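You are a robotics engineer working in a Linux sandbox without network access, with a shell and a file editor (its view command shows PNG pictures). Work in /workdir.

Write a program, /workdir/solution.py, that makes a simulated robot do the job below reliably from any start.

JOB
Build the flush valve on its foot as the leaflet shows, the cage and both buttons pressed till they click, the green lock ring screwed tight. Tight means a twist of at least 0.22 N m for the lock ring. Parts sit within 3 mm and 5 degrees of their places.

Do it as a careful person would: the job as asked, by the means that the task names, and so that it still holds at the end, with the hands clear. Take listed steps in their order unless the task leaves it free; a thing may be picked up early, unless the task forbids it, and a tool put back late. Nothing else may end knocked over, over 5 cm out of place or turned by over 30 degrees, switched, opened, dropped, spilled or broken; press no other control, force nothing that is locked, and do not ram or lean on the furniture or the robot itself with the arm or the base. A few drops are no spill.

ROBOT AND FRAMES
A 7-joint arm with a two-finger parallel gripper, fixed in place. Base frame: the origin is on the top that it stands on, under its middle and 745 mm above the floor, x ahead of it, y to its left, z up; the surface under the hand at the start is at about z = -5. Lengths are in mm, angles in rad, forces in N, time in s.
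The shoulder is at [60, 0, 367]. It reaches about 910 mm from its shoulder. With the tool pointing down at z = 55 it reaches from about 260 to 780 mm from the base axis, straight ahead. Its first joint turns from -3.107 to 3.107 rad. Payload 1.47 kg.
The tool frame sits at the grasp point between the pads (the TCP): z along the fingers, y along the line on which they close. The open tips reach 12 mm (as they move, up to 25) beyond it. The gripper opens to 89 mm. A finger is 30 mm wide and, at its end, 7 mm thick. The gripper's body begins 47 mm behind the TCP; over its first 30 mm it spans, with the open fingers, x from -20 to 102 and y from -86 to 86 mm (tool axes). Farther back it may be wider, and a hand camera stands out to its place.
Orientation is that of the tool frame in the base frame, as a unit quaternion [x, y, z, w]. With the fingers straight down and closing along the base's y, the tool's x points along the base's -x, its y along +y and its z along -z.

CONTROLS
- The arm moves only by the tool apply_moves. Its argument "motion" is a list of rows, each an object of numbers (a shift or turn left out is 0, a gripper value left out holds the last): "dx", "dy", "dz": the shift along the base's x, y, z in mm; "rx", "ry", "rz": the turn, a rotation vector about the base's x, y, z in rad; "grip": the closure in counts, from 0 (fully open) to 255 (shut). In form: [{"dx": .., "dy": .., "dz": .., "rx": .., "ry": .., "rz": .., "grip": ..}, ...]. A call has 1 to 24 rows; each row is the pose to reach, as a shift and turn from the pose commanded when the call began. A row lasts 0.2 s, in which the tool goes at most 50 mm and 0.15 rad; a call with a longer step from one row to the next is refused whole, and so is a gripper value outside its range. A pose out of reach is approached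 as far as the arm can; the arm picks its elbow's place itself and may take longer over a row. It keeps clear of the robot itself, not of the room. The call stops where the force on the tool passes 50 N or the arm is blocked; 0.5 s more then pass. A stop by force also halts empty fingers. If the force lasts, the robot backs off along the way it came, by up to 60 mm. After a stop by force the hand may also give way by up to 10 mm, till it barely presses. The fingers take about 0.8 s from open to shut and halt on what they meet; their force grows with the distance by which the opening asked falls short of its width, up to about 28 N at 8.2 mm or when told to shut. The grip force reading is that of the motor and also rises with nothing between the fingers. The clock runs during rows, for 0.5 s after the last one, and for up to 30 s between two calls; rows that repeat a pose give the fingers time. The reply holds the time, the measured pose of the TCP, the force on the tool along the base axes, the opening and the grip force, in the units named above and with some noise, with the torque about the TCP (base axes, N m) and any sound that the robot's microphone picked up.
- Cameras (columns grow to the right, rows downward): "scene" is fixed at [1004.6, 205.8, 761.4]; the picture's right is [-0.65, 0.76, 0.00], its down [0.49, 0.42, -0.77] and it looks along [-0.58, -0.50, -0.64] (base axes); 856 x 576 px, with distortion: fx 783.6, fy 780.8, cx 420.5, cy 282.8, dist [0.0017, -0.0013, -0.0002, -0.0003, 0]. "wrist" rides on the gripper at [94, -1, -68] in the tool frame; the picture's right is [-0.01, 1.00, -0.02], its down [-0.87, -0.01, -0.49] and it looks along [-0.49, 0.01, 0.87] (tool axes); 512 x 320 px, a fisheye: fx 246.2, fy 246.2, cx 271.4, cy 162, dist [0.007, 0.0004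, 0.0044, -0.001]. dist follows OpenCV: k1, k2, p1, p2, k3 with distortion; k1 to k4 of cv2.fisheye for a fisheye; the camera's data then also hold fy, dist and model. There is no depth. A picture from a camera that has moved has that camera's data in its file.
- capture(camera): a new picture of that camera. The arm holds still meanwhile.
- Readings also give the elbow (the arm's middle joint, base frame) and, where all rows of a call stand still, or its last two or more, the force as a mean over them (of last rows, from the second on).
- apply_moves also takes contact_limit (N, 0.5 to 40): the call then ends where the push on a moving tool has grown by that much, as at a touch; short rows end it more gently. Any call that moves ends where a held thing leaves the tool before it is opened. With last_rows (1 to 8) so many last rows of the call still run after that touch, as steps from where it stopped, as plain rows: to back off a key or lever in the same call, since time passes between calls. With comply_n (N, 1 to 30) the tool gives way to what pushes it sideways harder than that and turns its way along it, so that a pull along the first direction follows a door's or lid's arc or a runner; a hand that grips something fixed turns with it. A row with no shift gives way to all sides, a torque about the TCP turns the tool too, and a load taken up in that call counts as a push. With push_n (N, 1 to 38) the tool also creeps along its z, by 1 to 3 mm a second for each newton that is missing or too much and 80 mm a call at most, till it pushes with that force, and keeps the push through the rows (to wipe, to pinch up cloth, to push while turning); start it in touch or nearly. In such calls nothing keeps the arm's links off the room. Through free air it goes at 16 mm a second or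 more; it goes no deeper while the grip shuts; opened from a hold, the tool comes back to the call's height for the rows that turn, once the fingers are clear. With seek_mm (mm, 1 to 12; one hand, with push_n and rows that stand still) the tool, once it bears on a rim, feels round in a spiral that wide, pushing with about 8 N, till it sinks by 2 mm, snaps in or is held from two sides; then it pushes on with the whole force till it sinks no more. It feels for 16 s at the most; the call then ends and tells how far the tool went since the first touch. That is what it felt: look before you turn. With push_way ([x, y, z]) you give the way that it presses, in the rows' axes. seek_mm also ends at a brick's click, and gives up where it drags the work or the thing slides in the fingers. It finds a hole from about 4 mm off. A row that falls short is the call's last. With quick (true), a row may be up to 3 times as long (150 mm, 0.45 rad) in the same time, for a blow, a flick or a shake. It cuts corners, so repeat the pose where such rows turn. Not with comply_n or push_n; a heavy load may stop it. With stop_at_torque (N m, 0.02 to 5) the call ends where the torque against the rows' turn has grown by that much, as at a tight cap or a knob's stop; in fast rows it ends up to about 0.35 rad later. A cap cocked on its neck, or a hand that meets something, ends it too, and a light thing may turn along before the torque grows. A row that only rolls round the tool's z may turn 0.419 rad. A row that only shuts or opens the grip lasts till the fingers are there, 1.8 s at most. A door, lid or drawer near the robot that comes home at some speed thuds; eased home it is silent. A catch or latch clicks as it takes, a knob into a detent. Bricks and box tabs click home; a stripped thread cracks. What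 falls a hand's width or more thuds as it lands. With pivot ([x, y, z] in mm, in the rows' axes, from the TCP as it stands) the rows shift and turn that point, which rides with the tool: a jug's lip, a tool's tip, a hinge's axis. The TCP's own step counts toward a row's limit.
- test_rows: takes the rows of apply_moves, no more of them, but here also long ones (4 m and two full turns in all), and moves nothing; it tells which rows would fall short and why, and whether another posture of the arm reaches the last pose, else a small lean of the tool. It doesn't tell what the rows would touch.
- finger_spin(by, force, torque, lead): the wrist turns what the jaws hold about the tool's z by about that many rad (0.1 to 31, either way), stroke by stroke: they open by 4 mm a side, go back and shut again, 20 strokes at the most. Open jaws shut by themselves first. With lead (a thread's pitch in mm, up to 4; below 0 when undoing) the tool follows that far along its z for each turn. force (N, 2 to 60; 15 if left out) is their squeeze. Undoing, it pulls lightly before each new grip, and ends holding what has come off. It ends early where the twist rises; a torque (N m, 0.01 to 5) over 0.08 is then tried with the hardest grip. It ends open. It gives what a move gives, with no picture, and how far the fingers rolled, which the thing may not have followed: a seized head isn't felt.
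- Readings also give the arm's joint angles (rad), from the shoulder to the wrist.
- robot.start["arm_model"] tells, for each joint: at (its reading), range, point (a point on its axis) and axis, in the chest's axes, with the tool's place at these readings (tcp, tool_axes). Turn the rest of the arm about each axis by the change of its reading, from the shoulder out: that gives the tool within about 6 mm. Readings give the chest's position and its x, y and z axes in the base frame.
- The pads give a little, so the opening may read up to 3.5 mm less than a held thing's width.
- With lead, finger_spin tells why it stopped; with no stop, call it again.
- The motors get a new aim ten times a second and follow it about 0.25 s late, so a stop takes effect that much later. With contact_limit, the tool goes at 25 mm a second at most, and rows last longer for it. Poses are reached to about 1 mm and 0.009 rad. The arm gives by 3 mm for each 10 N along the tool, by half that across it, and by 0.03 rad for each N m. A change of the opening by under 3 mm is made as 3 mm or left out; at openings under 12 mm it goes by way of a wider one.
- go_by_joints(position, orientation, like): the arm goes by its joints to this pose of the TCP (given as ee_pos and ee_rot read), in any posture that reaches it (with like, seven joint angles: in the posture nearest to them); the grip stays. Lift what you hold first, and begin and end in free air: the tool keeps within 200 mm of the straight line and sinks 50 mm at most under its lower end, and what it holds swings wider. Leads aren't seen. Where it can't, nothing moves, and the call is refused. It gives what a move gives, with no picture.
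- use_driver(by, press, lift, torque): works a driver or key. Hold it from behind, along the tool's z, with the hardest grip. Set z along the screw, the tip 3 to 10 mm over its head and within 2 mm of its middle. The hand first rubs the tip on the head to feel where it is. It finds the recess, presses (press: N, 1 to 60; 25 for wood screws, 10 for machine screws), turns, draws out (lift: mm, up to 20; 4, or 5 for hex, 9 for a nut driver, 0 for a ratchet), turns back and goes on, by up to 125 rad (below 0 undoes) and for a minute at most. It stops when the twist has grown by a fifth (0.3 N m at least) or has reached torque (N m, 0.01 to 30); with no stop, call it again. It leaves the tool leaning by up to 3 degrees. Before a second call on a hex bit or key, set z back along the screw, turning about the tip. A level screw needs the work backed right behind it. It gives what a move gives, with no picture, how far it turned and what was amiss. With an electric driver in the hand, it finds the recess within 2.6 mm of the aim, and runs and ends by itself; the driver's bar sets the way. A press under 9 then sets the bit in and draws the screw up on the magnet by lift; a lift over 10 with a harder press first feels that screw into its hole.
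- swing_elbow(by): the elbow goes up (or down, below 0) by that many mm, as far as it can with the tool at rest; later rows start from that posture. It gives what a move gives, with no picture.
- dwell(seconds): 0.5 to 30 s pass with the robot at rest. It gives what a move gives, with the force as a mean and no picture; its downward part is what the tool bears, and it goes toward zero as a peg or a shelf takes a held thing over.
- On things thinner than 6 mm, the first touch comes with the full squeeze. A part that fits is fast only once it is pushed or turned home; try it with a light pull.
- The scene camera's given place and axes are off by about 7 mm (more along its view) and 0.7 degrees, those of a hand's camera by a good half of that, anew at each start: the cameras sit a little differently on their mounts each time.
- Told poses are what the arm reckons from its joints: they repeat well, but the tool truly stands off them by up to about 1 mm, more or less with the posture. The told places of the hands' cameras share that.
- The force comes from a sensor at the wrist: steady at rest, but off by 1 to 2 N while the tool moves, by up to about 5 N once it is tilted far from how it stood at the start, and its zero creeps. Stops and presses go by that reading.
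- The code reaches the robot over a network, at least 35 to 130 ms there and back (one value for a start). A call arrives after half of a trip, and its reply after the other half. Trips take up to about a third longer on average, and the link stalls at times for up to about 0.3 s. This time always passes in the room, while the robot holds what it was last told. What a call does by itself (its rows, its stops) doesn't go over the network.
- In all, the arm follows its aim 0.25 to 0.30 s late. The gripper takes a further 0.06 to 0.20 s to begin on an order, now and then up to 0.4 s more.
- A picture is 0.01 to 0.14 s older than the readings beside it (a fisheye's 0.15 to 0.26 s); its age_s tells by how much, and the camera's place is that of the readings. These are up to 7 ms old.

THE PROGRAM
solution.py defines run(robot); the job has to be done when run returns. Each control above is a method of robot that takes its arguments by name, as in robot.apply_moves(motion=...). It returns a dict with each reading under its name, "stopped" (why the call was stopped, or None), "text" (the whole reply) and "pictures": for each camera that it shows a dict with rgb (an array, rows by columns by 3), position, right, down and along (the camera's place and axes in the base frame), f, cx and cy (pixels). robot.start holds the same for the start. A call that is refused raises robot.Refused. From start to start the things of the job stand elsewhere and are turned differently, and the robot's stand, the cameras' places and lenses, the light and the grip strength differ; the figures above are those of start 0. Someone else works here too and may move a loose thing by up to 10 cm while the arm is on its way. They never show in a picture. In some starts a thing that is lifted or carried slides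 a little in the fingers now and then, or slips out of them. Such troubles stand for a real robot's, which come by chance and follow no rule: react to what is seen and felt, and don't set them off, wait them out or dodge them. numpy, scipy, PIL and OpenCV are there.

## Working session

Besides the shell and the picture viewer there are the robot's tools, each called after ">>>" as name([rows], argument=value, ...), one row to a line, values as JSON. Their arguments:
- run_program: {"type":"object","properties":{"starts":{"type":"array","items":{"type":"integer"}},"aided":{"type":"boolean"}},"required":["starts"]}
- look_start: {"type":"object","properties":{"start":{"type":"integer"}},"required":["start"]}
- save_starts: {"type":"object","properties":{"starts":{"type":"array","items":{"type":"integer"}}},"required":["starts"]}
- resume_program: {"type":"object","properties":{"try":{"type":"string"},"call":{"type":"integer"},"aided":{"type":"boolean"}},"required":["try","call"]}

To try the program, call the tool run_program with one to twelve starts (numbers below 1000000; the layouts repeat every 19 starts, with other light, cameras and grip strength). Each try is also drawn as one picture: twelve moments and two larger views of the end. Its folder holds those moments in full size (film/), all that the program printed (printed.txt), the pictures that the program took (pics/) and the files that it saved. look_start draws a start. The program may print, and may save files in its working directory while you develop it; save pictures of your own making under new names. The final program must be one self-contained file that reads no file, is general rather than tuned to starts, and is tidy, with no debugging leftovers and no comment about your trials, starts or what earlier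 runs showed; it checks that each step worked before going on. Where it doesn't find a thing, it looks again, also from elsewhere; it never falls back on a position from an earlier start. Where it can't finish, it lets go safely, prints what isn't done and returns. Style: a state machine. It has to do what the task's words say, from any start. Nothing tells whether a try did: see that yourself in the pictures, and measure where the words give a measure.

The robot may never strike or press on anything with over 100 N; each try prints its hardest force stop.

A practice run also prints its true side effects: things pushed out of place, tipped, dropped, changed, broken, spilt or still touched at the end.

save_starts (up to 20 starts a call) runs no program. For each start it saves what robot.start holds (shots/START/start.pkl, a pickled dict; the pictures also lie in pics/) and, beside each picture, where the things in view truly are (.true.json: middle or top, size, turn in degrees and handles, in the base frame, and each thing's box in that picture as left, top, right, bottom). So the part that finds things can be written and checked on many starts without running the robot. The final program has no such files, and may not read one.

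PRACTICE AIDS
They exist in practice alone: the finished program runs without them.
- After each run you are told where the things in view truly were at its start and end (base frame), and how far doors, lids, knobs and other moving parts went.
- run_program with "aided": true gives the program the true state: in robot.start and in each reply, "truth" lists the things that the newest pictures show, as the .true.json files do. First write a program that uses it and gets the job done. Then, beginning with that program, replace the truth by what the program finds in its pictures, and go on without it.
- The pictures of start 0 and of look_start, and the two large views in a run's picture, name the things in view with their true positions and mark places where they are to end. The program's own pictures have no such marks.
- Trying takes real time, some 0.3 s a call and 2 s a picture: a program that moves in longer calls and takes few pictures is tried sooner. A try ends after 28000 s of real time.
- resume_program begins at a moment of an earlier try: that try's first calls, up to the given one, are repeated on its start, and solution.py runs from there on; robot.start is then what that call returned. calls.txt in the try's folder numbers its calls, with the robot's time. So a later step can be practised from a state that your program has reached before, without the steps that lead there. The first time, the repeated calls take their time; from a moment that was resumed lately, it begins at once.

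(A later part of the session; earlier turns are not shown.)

View /workdir/v/leaf.png

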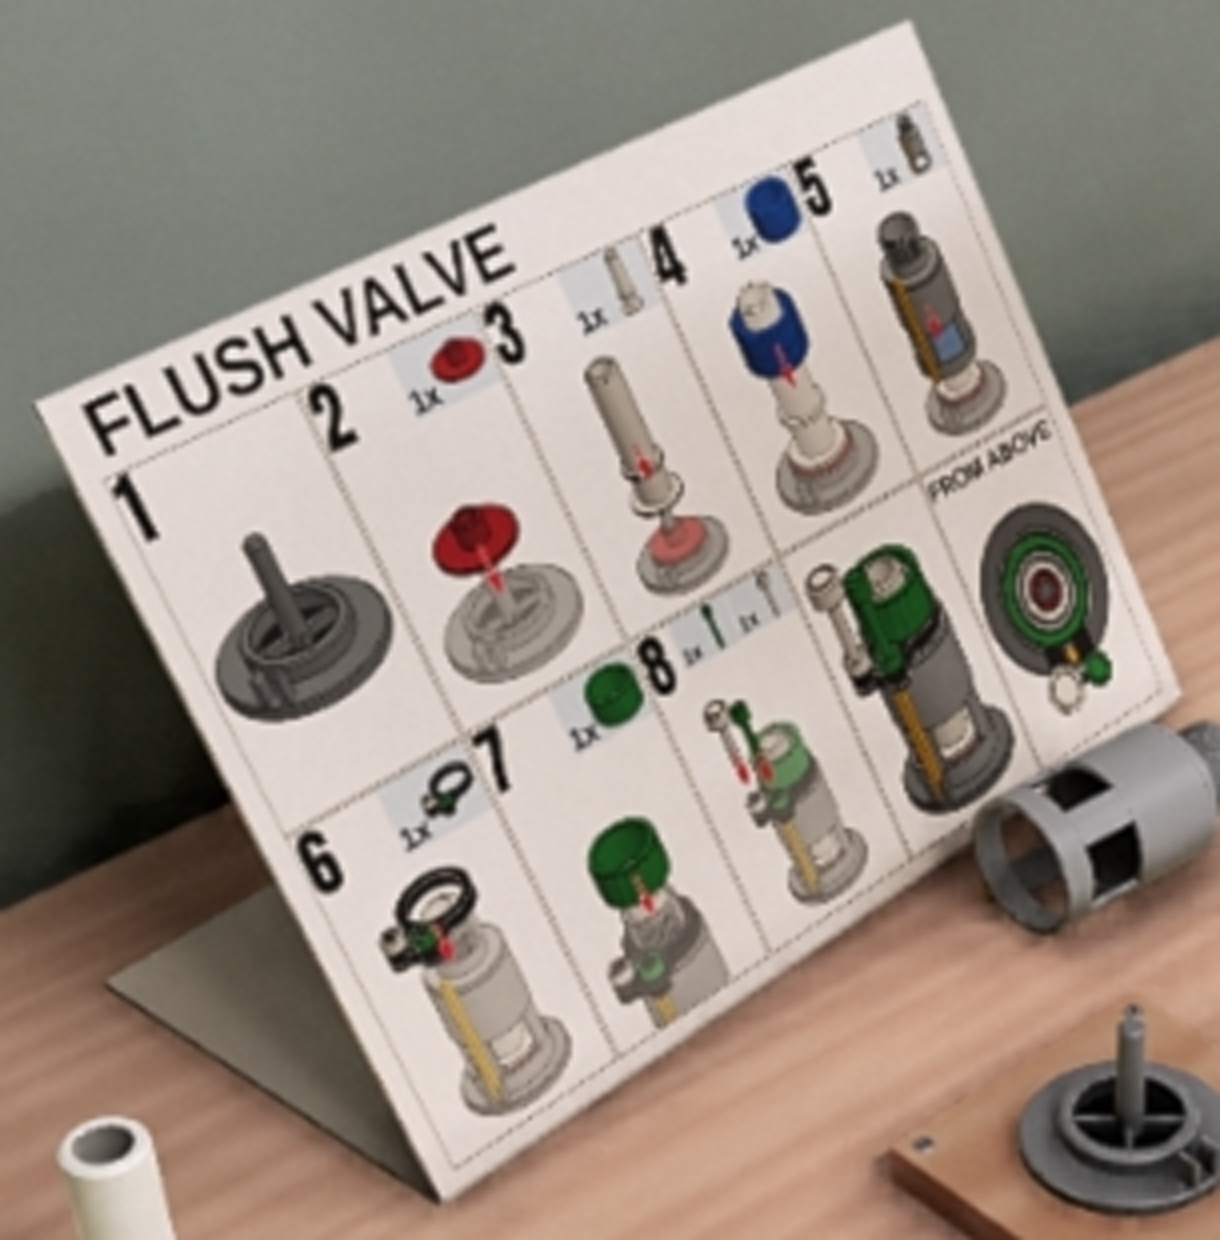

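View /workdir/v/sc0.png

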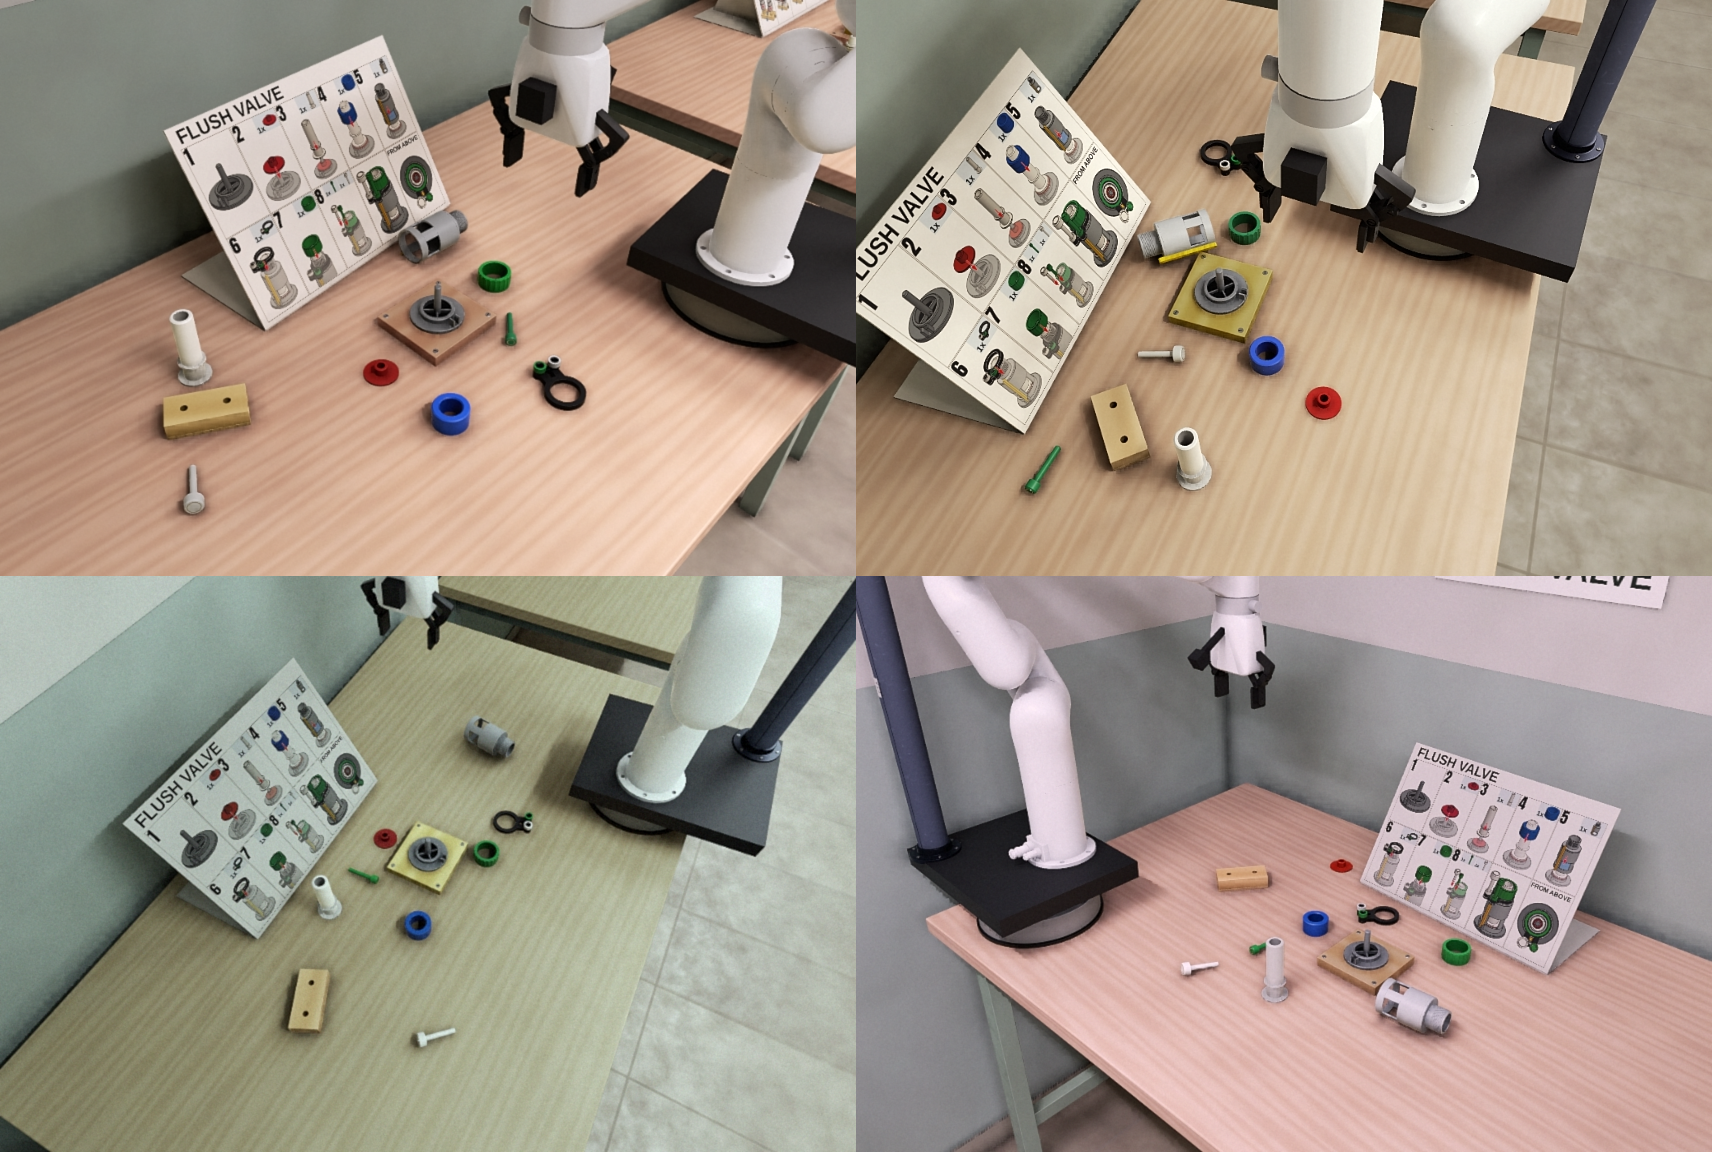

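View /workdir/v/sc4.png

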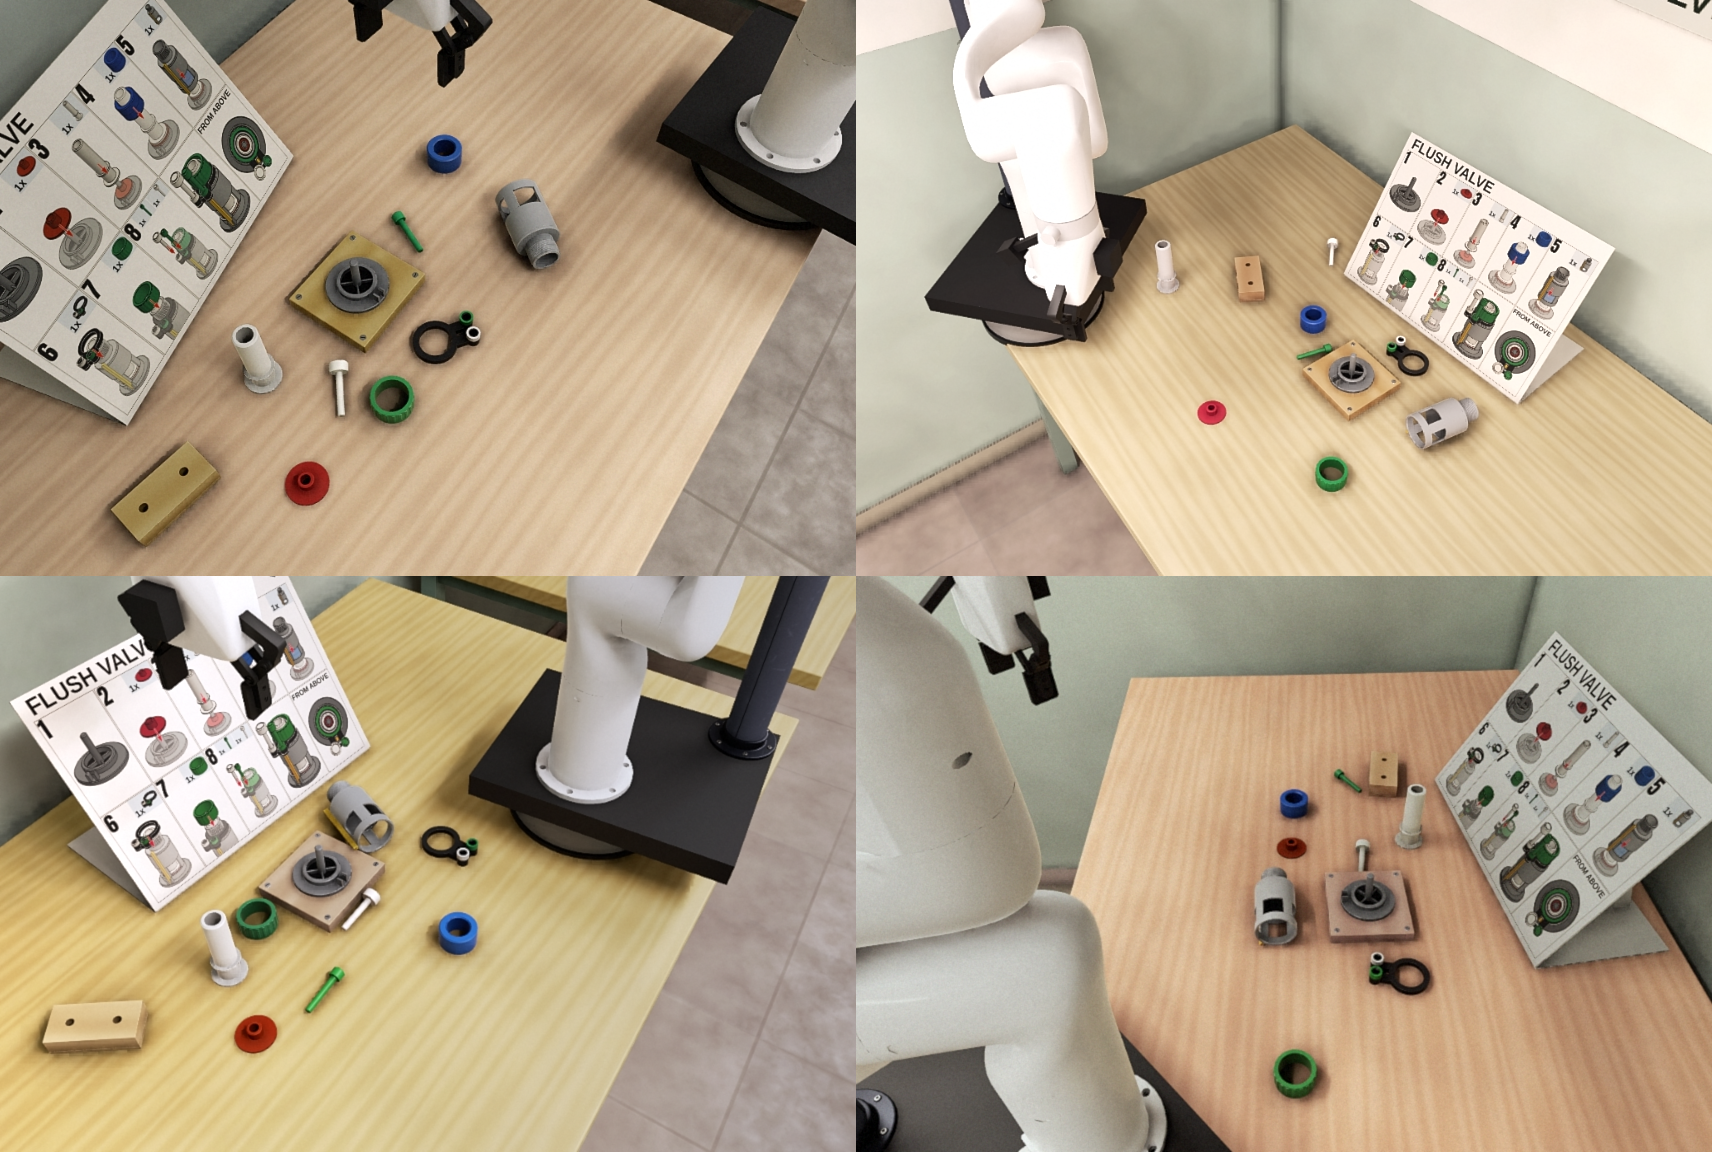

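View /workdir/v/sc8.png

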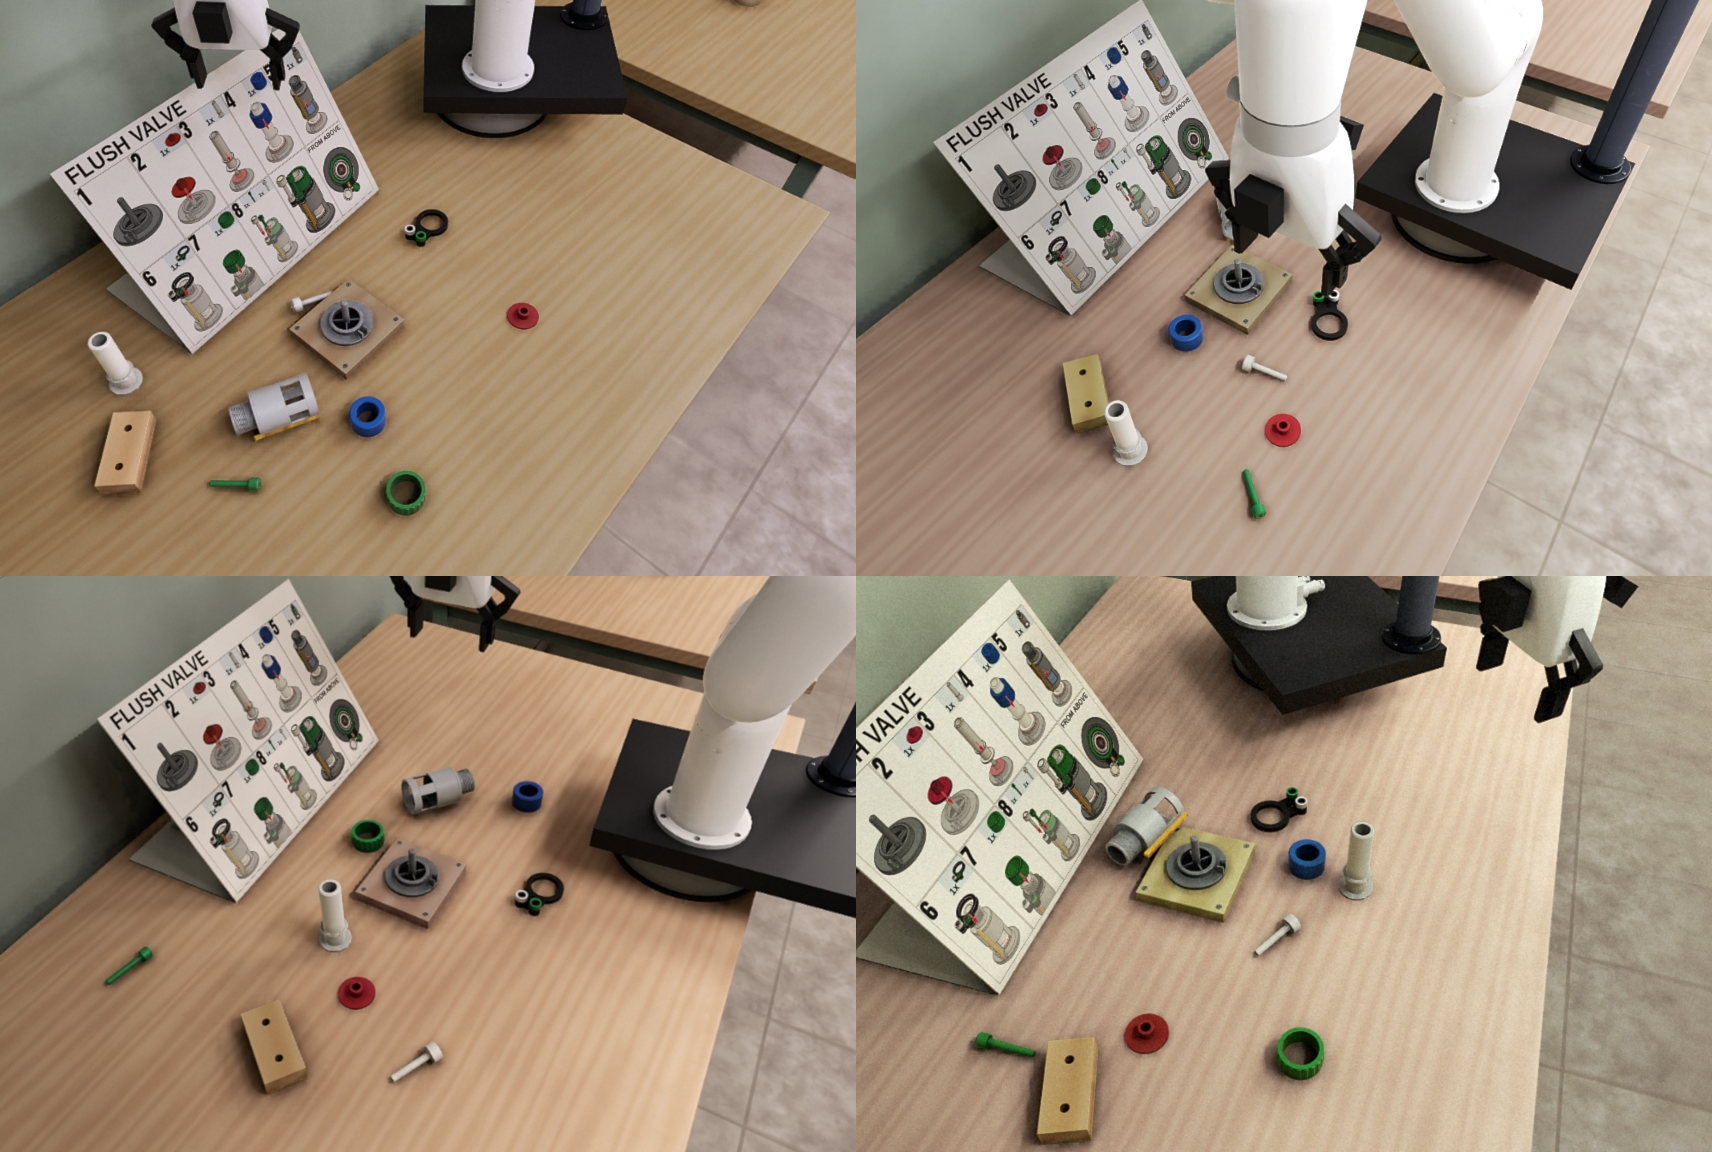

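View /workdir/v/sc12.png

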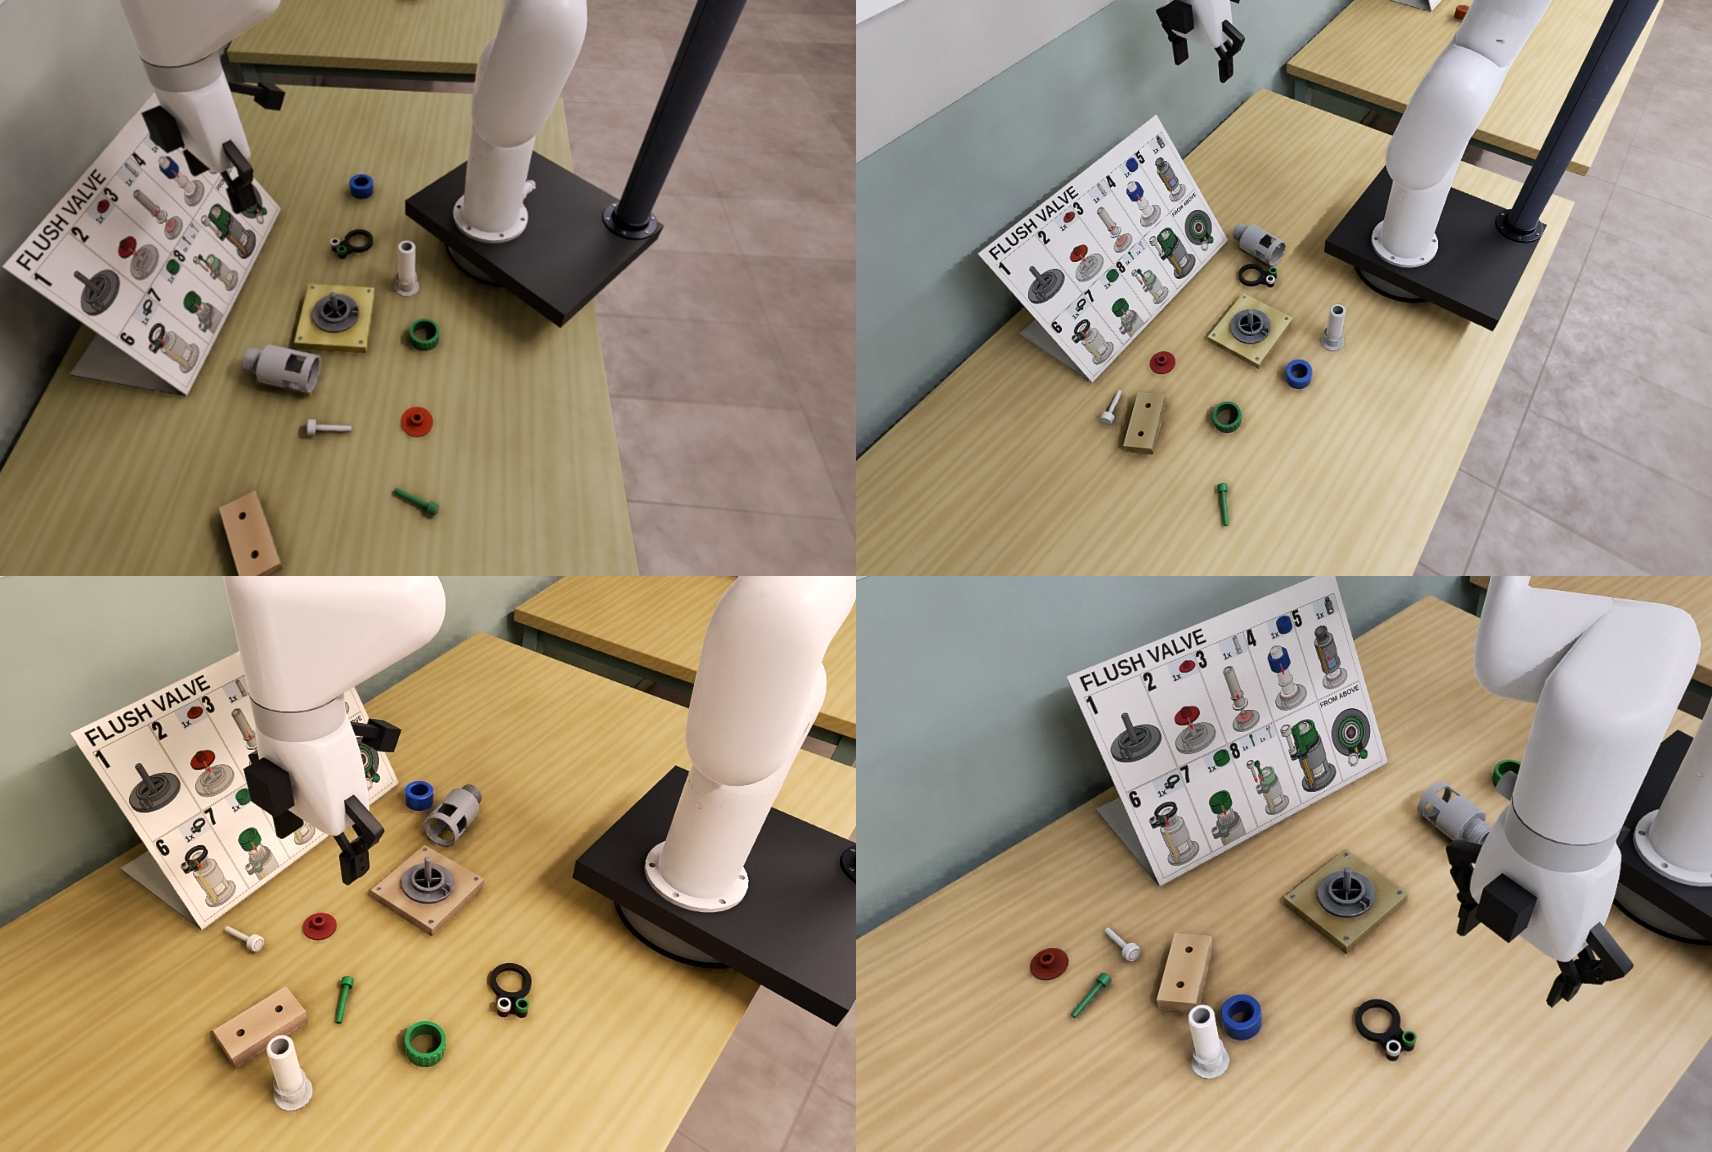

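View /workdir/v/sc16.png

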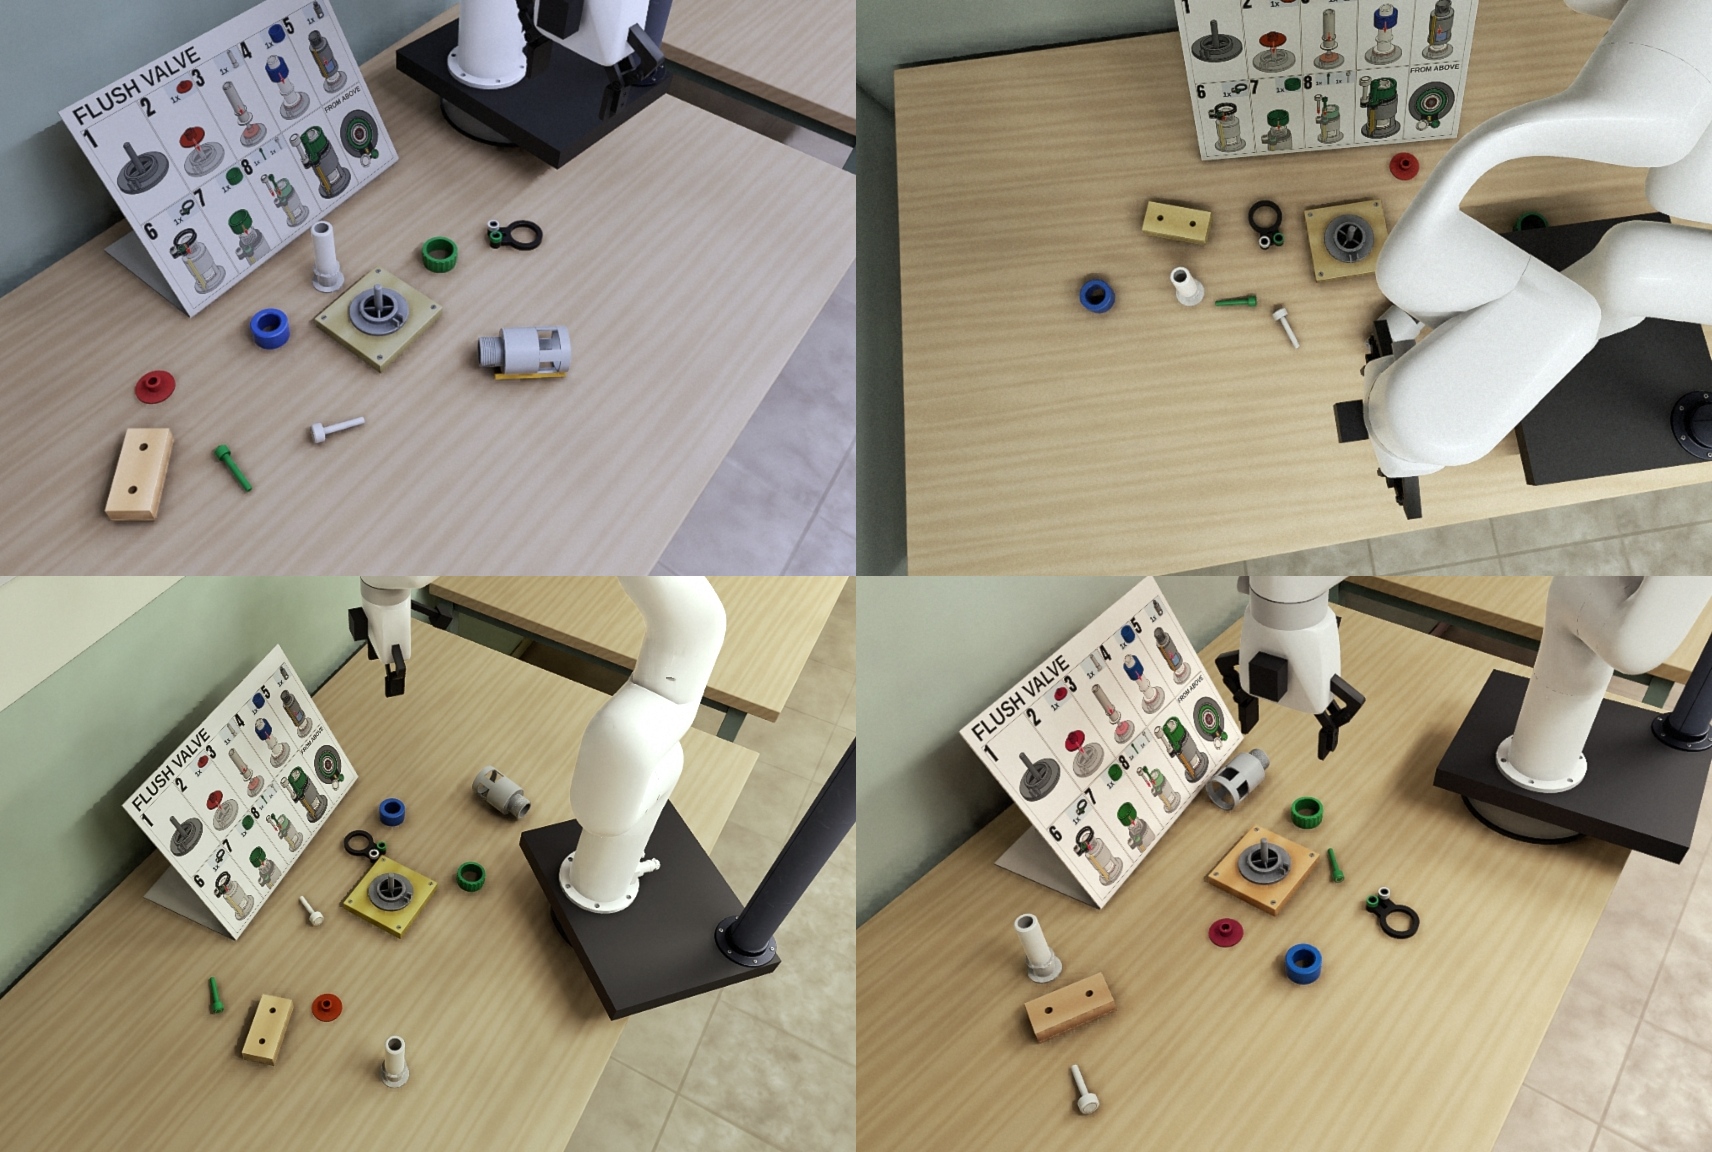

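```bash
cd /workdir
cat > solution.py <<'E'
import numpy as np, pickle, os, sys, time
from scipy.spatial.transform import Rotation as Rot
def run(robot):
    print(os.getcwd(), os.listdir('.'), sys.path, os.cpu_count())
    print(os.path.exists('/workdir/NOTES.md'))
    print([a for a in dir(robot) if not a.startswith('_')])
    s = robot.start
    print(s.get('truth'))
    r = robot.apply_moves(motion=[{"dx":20}])
    print({k:(v if k!='pictures' else list(v)) for k,v in r.items()})
    r = robot.test_rows(motion=[{"dx":900}])
    print(r)
    r = robot.capture(camera='wrist')
    print({k:(v if k!='pictures' else list(v)) for k,v in r.items()})
    for g in (50,100,150,200,230,255,0):
        r = robot.apply_moves(motion=[{"grip":g}])
        print(g, r['opening'], r['gripper_force'], r['clock'])
        robot.capture(camera='wrist')
E
```

```text
(no output)
```

>>> run_program(starts=[4], aided=true)

```text
start 4: the program ran to its end; ended at 11 s after 17 calls; force stops 0; side effects: none; picture: runs/002_start4/film.png
truly, at the start (base frame, mm): valve seal middle [727.0, -209.0, -2.0], turned -178.0 degrees; overflow tube middle [664.0, -336.0, 43.0], turned -27.0 degrees; float middle [275.0, -365.0, 4.0], turned -122.0 degrees; button bracket middle [498.0, -195.0, 0.0], turned -122.0 degrees; valve cage middle [312.0, -197.0, 17.0], turned 145.0 degrees; lock ring middle [599.0, -194.0, 2.0], turned 54.0 degrees; full flush button middle [624.0, -252.0, -2.0], turned 100.0 degrees; half flush button middle [404.0, -326.0, -4.0], turned 138.0 degrees; leaflet middle [627.0, -565.0, 123.0], turned -163.0 degrees
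truly, at the end (base frame, mm): valve seal middle [727.0, -209.0, -2.0], turned -178.0 degrees; overflow tube middle [664.0, -336.0, 43.0], turned -27.0 degrees; float middle [275.0, -365.0, 4.0], turned -122.0 degrees; button bracket middle [498.0, -195.0, 0.0], turned -122.0 degrees; valve cage middle [312.0, -197.0, 17.0], turned 145.0 degrees; lock ring middle [599.0, -194.0, 2.0], turned 54.0 degrees; full flush button middle [624.0, -252.0, -2.0], turned 100.0 degrees; half flush button middle [404.0, -326.0, -4.0], turned 138.0 degrees; leaflet middle [627.0, -565.0, 123.0], turned -163.0 degrees
_top_z': [-10.0, 95.0]}, {'name': 'float', 'centre': [275.0, -365.0, 4.0], 'size': [48.0, 48.0, 28.0], 'yaw': -122.0, 'tilt': 0, 'foot_top_z': [-10.0, 18.0]}, {'name': 'button bracket', 'centre': [498.0, -195.0, 0.0], 'size': [54.0, 79.0, 20.0], 'yaw': -122.0, 'tilt': 0, 'foot_top_z': [-10.0, 10.0]}, {'name': 'valve cage', 'centre': [312.0, -197.0, 17.0], 'size': [58.0, 64.0, 108.0], 'yaw': 145.0, 'tilt': 90, 'foot_top_z': [-26.0, 60.0]}, {'name': 'lock ring', 'centre': [599.0, -194.0, 2.0], 'size': [50.0, 50.0, 24.0], 'yaw': 54.0, 'tilt': 0, 'foot_top_z': [-10.0, 14.0]}, {'name': 'full flush button', 'centre': [624.0, -252.0, -2.0], 'size': [22.0, 22.0, 64.0], 'yaw': 100.0, 'tilt': 82, 'foot_top_z': [-19.0, 15.0]}, {'name': 'half flush button', 'centre': [404.0, -326.0, -4.0], 'size': [16.0, 16.0, 64.0], 'yaw': 138.0, 'tilt': 86, 'foot_top_z': [-16.0, 8.0]}, {'name': 'leaflet', 'centre': [627.0, -565.0, 123.0], 'size': [420.0, 193.0, 265.0], 'yaw': -163.0, 'tilt': 0, 'foot_top_z': [-10.0, 255.0]}], 'pictures': {}}
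{'stopped': None, 'text': 'taken', 'taken': '', 'truth': [{'name': 'valve seal', 'centre': [727.0, -209.0, -2.0], 'size': [48.0, 48.0, 15.0], 'yaw': -178.0, 'tilt': 0, 'foot_top_z': [-10.0, 5.0]}, {'name': 'overflow tube', 'centre': [664.0, -336.0, 43.0], 'size': [44.0, 44.0, 105.0], 'yaw': -27.0, 'tilt': 0, 'foot_top_z': [-10.0, 95.0]}, {'name': 'float', 'centre': [275.0, -365.0, 4.0], 'size': [48.0, 48.0, 28.0], 'yaw': -122.0, 'tilt': 0, 'foot_top_z': [-10.0, 18.0]}, {'name': 'button bracket', 'centre': [498.0, -195.0, 0.0], 'size': [54.0, 79.0, 20.0], 'yaw': -122.0, 'tilt': 0, 'foot_top_z': [-10.0, 10.0]}, {'name': 'valve cage', 'centre': [312.0, -197.0, 17.0], 'size': [58.0, 64.0, 108.0], 'yaw': 145.0, 'tilt': 90, 'foot_top_z': [-26.0, 60.0]}, {'name': 'lock ring', 'centre': [599.0, -194.0, 2.0], 'size': [50.0, 50.0, 24.0], 'yaw': 54.0, 'tilt': 0, 'foot_top_z': [-10.0, 14.0]}, {'name': 'full flush button', 'centre': [624.0, -252.0, -2.0], 'size': [22.0, 22.0, 64.0], 'yaw': 100.0, 'tilt': 82, 'foot_top_z': [-19.0, 15.0]}, {'name': 'half flush button', 'centre': [404.0, -326.0, -4.0], 'size': [16.0, 16.0, 64.0], 'yaw': 138.0, 'tilt': 86, 'foot_top_z': [-16.0, 8.0]}, {'name': 'leaflet', 'centre': [627.0, -565.0, 123.0], 'size': [420.0, 193.0, 265.0], 'yaw': -163.0, 'tilt': 0, 'foot_top_z': [-10.0, 255.0]}], 'pictures': ['wrist']}
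50 71.8 0.0 2.4
100 54.0 0.1 3.7
150 36.9 0.1 5.1
200 18.6 0.0 6.4
230 8.0 0.2 7.7
255 0.0 22.2 8.8
0 88.9 0.1 10.8
```

```bash
cd /workdir; ls -R runs | head -60; cut -c1-900 runs/002_start4/printed.txt; cat runs/002_start4/calls.txt
```

```text
runs:
002_start4

runs/002_start4:
calls.txt
film
film.png
pics
printed.txt
solution.py

runs/002_start4/film:
00_0s.png
01_0s.png
02_5s.png
03_5s.png
04_5s.png
05_5s.png
06_11s.png
07_11s.png
08_11s.png
09_11s.png
10_11s.png
11_11s.png

runs/002_start4/pics:
000_scene.json
000_scene.png
000_wrist.json
000_wrist.png
003_wrist.json
003_wrist.png
005_wrist.json
005_wrist.png
007_wrist.json
007_wrist.png
010_wrist.json
010_wrist.png
012_wrist.json
012_wrist.png
014_wrist.json
014_wrist.png
016_wrist.json
016_wrist.png
019_wrist.json
019_wrist.png
True
['Refused', 'start']
[{'name': 'valve seal', 'centre': [727.0, -209.0, -2.0], 'size': [48.0, 48.0, 15.0], 'yaw': -178.0, 'tilt': 0, 'foot_top_z': [-10.0, 5.0]}, {'name': 'overflow tube', 'centre': [664.0, -336.0, 43.0], 'size': [44.0, 44.0, 105.0], 'yaw': -27.0, 'tilt': 0, 'foot_top_z': [-10.0, 95.0]}, {'name': 'float', 'centre': [275.0, -365.0, 4.0], 'size': [48.0, 48.0, 28.0], 'yaw': -122.0, 'tilt': 0, 'foot_top_z': [-10.0, 18.0]}, {'name': 'button bracket', 'centre': [498.0, -195.0, 0.0], 'size': [54.0, 79.0, 20.0], 'yaw': -122.0, 'tilt': 0, 'foot_top_z': [-10.0, 10.0]}, {'name': 'valve cage', 'centre': [312.0, -197.0, 17.0], 'size': [58.0, 64.0, 108.0], 'yaw': 145.0, 'tilt': 90, 'foot_top_z': [-26.0, 60.0]}, {'name': 'lock ring', 'centre': [599.0, -194.0, 2.0], 'size': [50.0, 50.0, 24.0], 'yaw': 54.0, 'tilt': 0, 'foot_top_z': [-10.0, 14.0]}, {'name': 'full flush button', 'centre': [624.0, -252.0, -2.0], 
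{'stopped': None, 'text': "clock: 0.8\nee_pos: [428.3, -307.5, 320.1]\nee_rot: [0.0, 1.0, 0.0, 0.0]\nft_force: [0.2, -0.5, -0.3]\nft_torque: [0.08, 0.03, 0.0]\nopening: 88.9\ngripper_force: 0.2\njoint angles: [-0.721, 0.042, 0.024, 2.012, -0.002, 1.087, 2.447]\nelbow: [108.8, -41.9, 658.1]\njoints allow a turn about the tool's z of: [0.524, -5.411]\nchest position: [0.1, -0.1, 366.9]\nchest axes: [[1.0, 0.0, 0.0], [0.0, 1.0, 0.0], [0.0, 0.0, 1.0]]", 'clock': 0.8, 'ee_pos': [428.3, -307.5, 320.1], 'ee_rot': [0.0, 1.0, 0.0, 0.0], 'ft_force': [0.2, -0.5, -0.3], 'ft_torque': [0.08, 0.03, 0.0], 'opening': 88.9, 'gripper_force': 0.2, 'joint angles': [-0.721, 0.042, 0.024, 2.012, -0.002, 1.087, 2.447], 'elbow': [108.8, -41.9, 658.1], "joints allow a turn about the tool's z of": [0.524, -5.411], 'chest position': [0.1, -0.1, 366.9], 'chest axes': [[1.0, 0.0, 0.0], [0.0, 1.0, 0.0], [0.0, 0.0, 1.0
{'stopped': None, 'text': 'would fall short: row 1 (row 1: the arm is stretched; short by 647.0 mm and 0.0 rad; no clear posture reaches the last pose from here)', 'would fall short': 'row 1 (row 1: the arm is stretched; short by 647.0 mm and 0.0 rad; no clear posture reaches the last pose from here)', 'truth': [{'name': 'valve seal', 'centre': [727.0, -209.0, -2.0], 'size': [48.0, 48.0, 15.0], 'yaw': -178.0, 'tilt': 0, 'foot_top_z': [-10.0, 5.0]}, {'name': 'overflow tube', 'centre': [664.0, -336.0, 43.0], 'size': [44.0, 44.0, 105.0], 'yaw': -27.0, 'tilt': 0, 'foot_top_z': [-10.0, 95.0]}, {'name': 'float', 'centre': [275.0, -365.0, 4.0], 'size': [48.0, 48.0, 28.0], 'yaw': -122.0, 'tilt': 0, 'foot_top_z': [-10.0, 18.0]}, {'name': 'button bracket', 'centre': [498.0, -195.0, 0.0], 'size': [54.0, 79.0, 20.0], 'yaw': -122.0, 'tilt': 0, 'foot_top_z': [-10.0, 10.0]}, {'name': 'valve cage', 'cen
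{'stopped': None, 'text': 'taken', 'taken': '', 'truth': [{'name': 'valve seal', 'centre': [727.0, -209.0, -2.0], 'size': [48.0, 48.0, 15.0], 'yaw': -178.0, 'tilt': 0, 'foot_top_z': [-10.0, 5.0]}, {'name': 'overflow tube', 'centre': [664.0, -336.0, 43.0], 'size': [44.0, 44.0, 105.0], 'yaw': -27.0, 'tilt': 0, 'foot_top_z': [-10.0, 95.0]}, {'name': 'float', 'centre': [275.0, -365.0, 4.0], 'size': [48.0, 48.0, 28.0], 'yaw': -122.0, 'tilt': 0, 'foot_top_z': [-10.0, 18.0]}, {'name': 'button bracket', 'centre': [498.0, -195.0, 0.0], 'size': [54.0, 79.0, 20.0], 'yaw': -122.0, 'tilt': 0, 'foot_top_z': [-10.0, 10.0]}, {'name': 'valve cage', 'centre': [312.0, -197.0, 17.0], 'size': [58.0, 64.0, 108.0], 'yaw': 145.0, 'tilt': 90, 'foot_top_z': [-26.0, 60.0]}, {'name': 'lock ring', 'centre': [599.0, -194.0, 2.0], 'size': [50.0, 50.0, 24.0], 'yaw': 54.0, 'tilt': 0, 'foot_top_z': [-10.0, 14.0]}, {'name
50 71.8 0.0 2.4
100 54.0 0.1 3.7
150 36.9 0.1 5.1
200 18.6 0.0 6.4
230 8.0 0.2 7.7
255 0.0 22.2 8.8
0 88.9 0.1 10.8
1 0.8 s apply_moves
2 0.9 s test_rows
3 1.1 s capture
4 2.4 s apply_moves
5 2.5 s capture
6 3.7 s apply_moves
7 3.9 s capture
8 5.1 s apply_moves
9 5.2 s capture
10 6.4 s apply_moves
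11 6.7 s capture
12 7.7 s apply_moves
13 7.8 s capture
14 8.8 s apply_moves
15 8.9 s capture
16 10.8 s apply_moves
17 10.9 s capture
```

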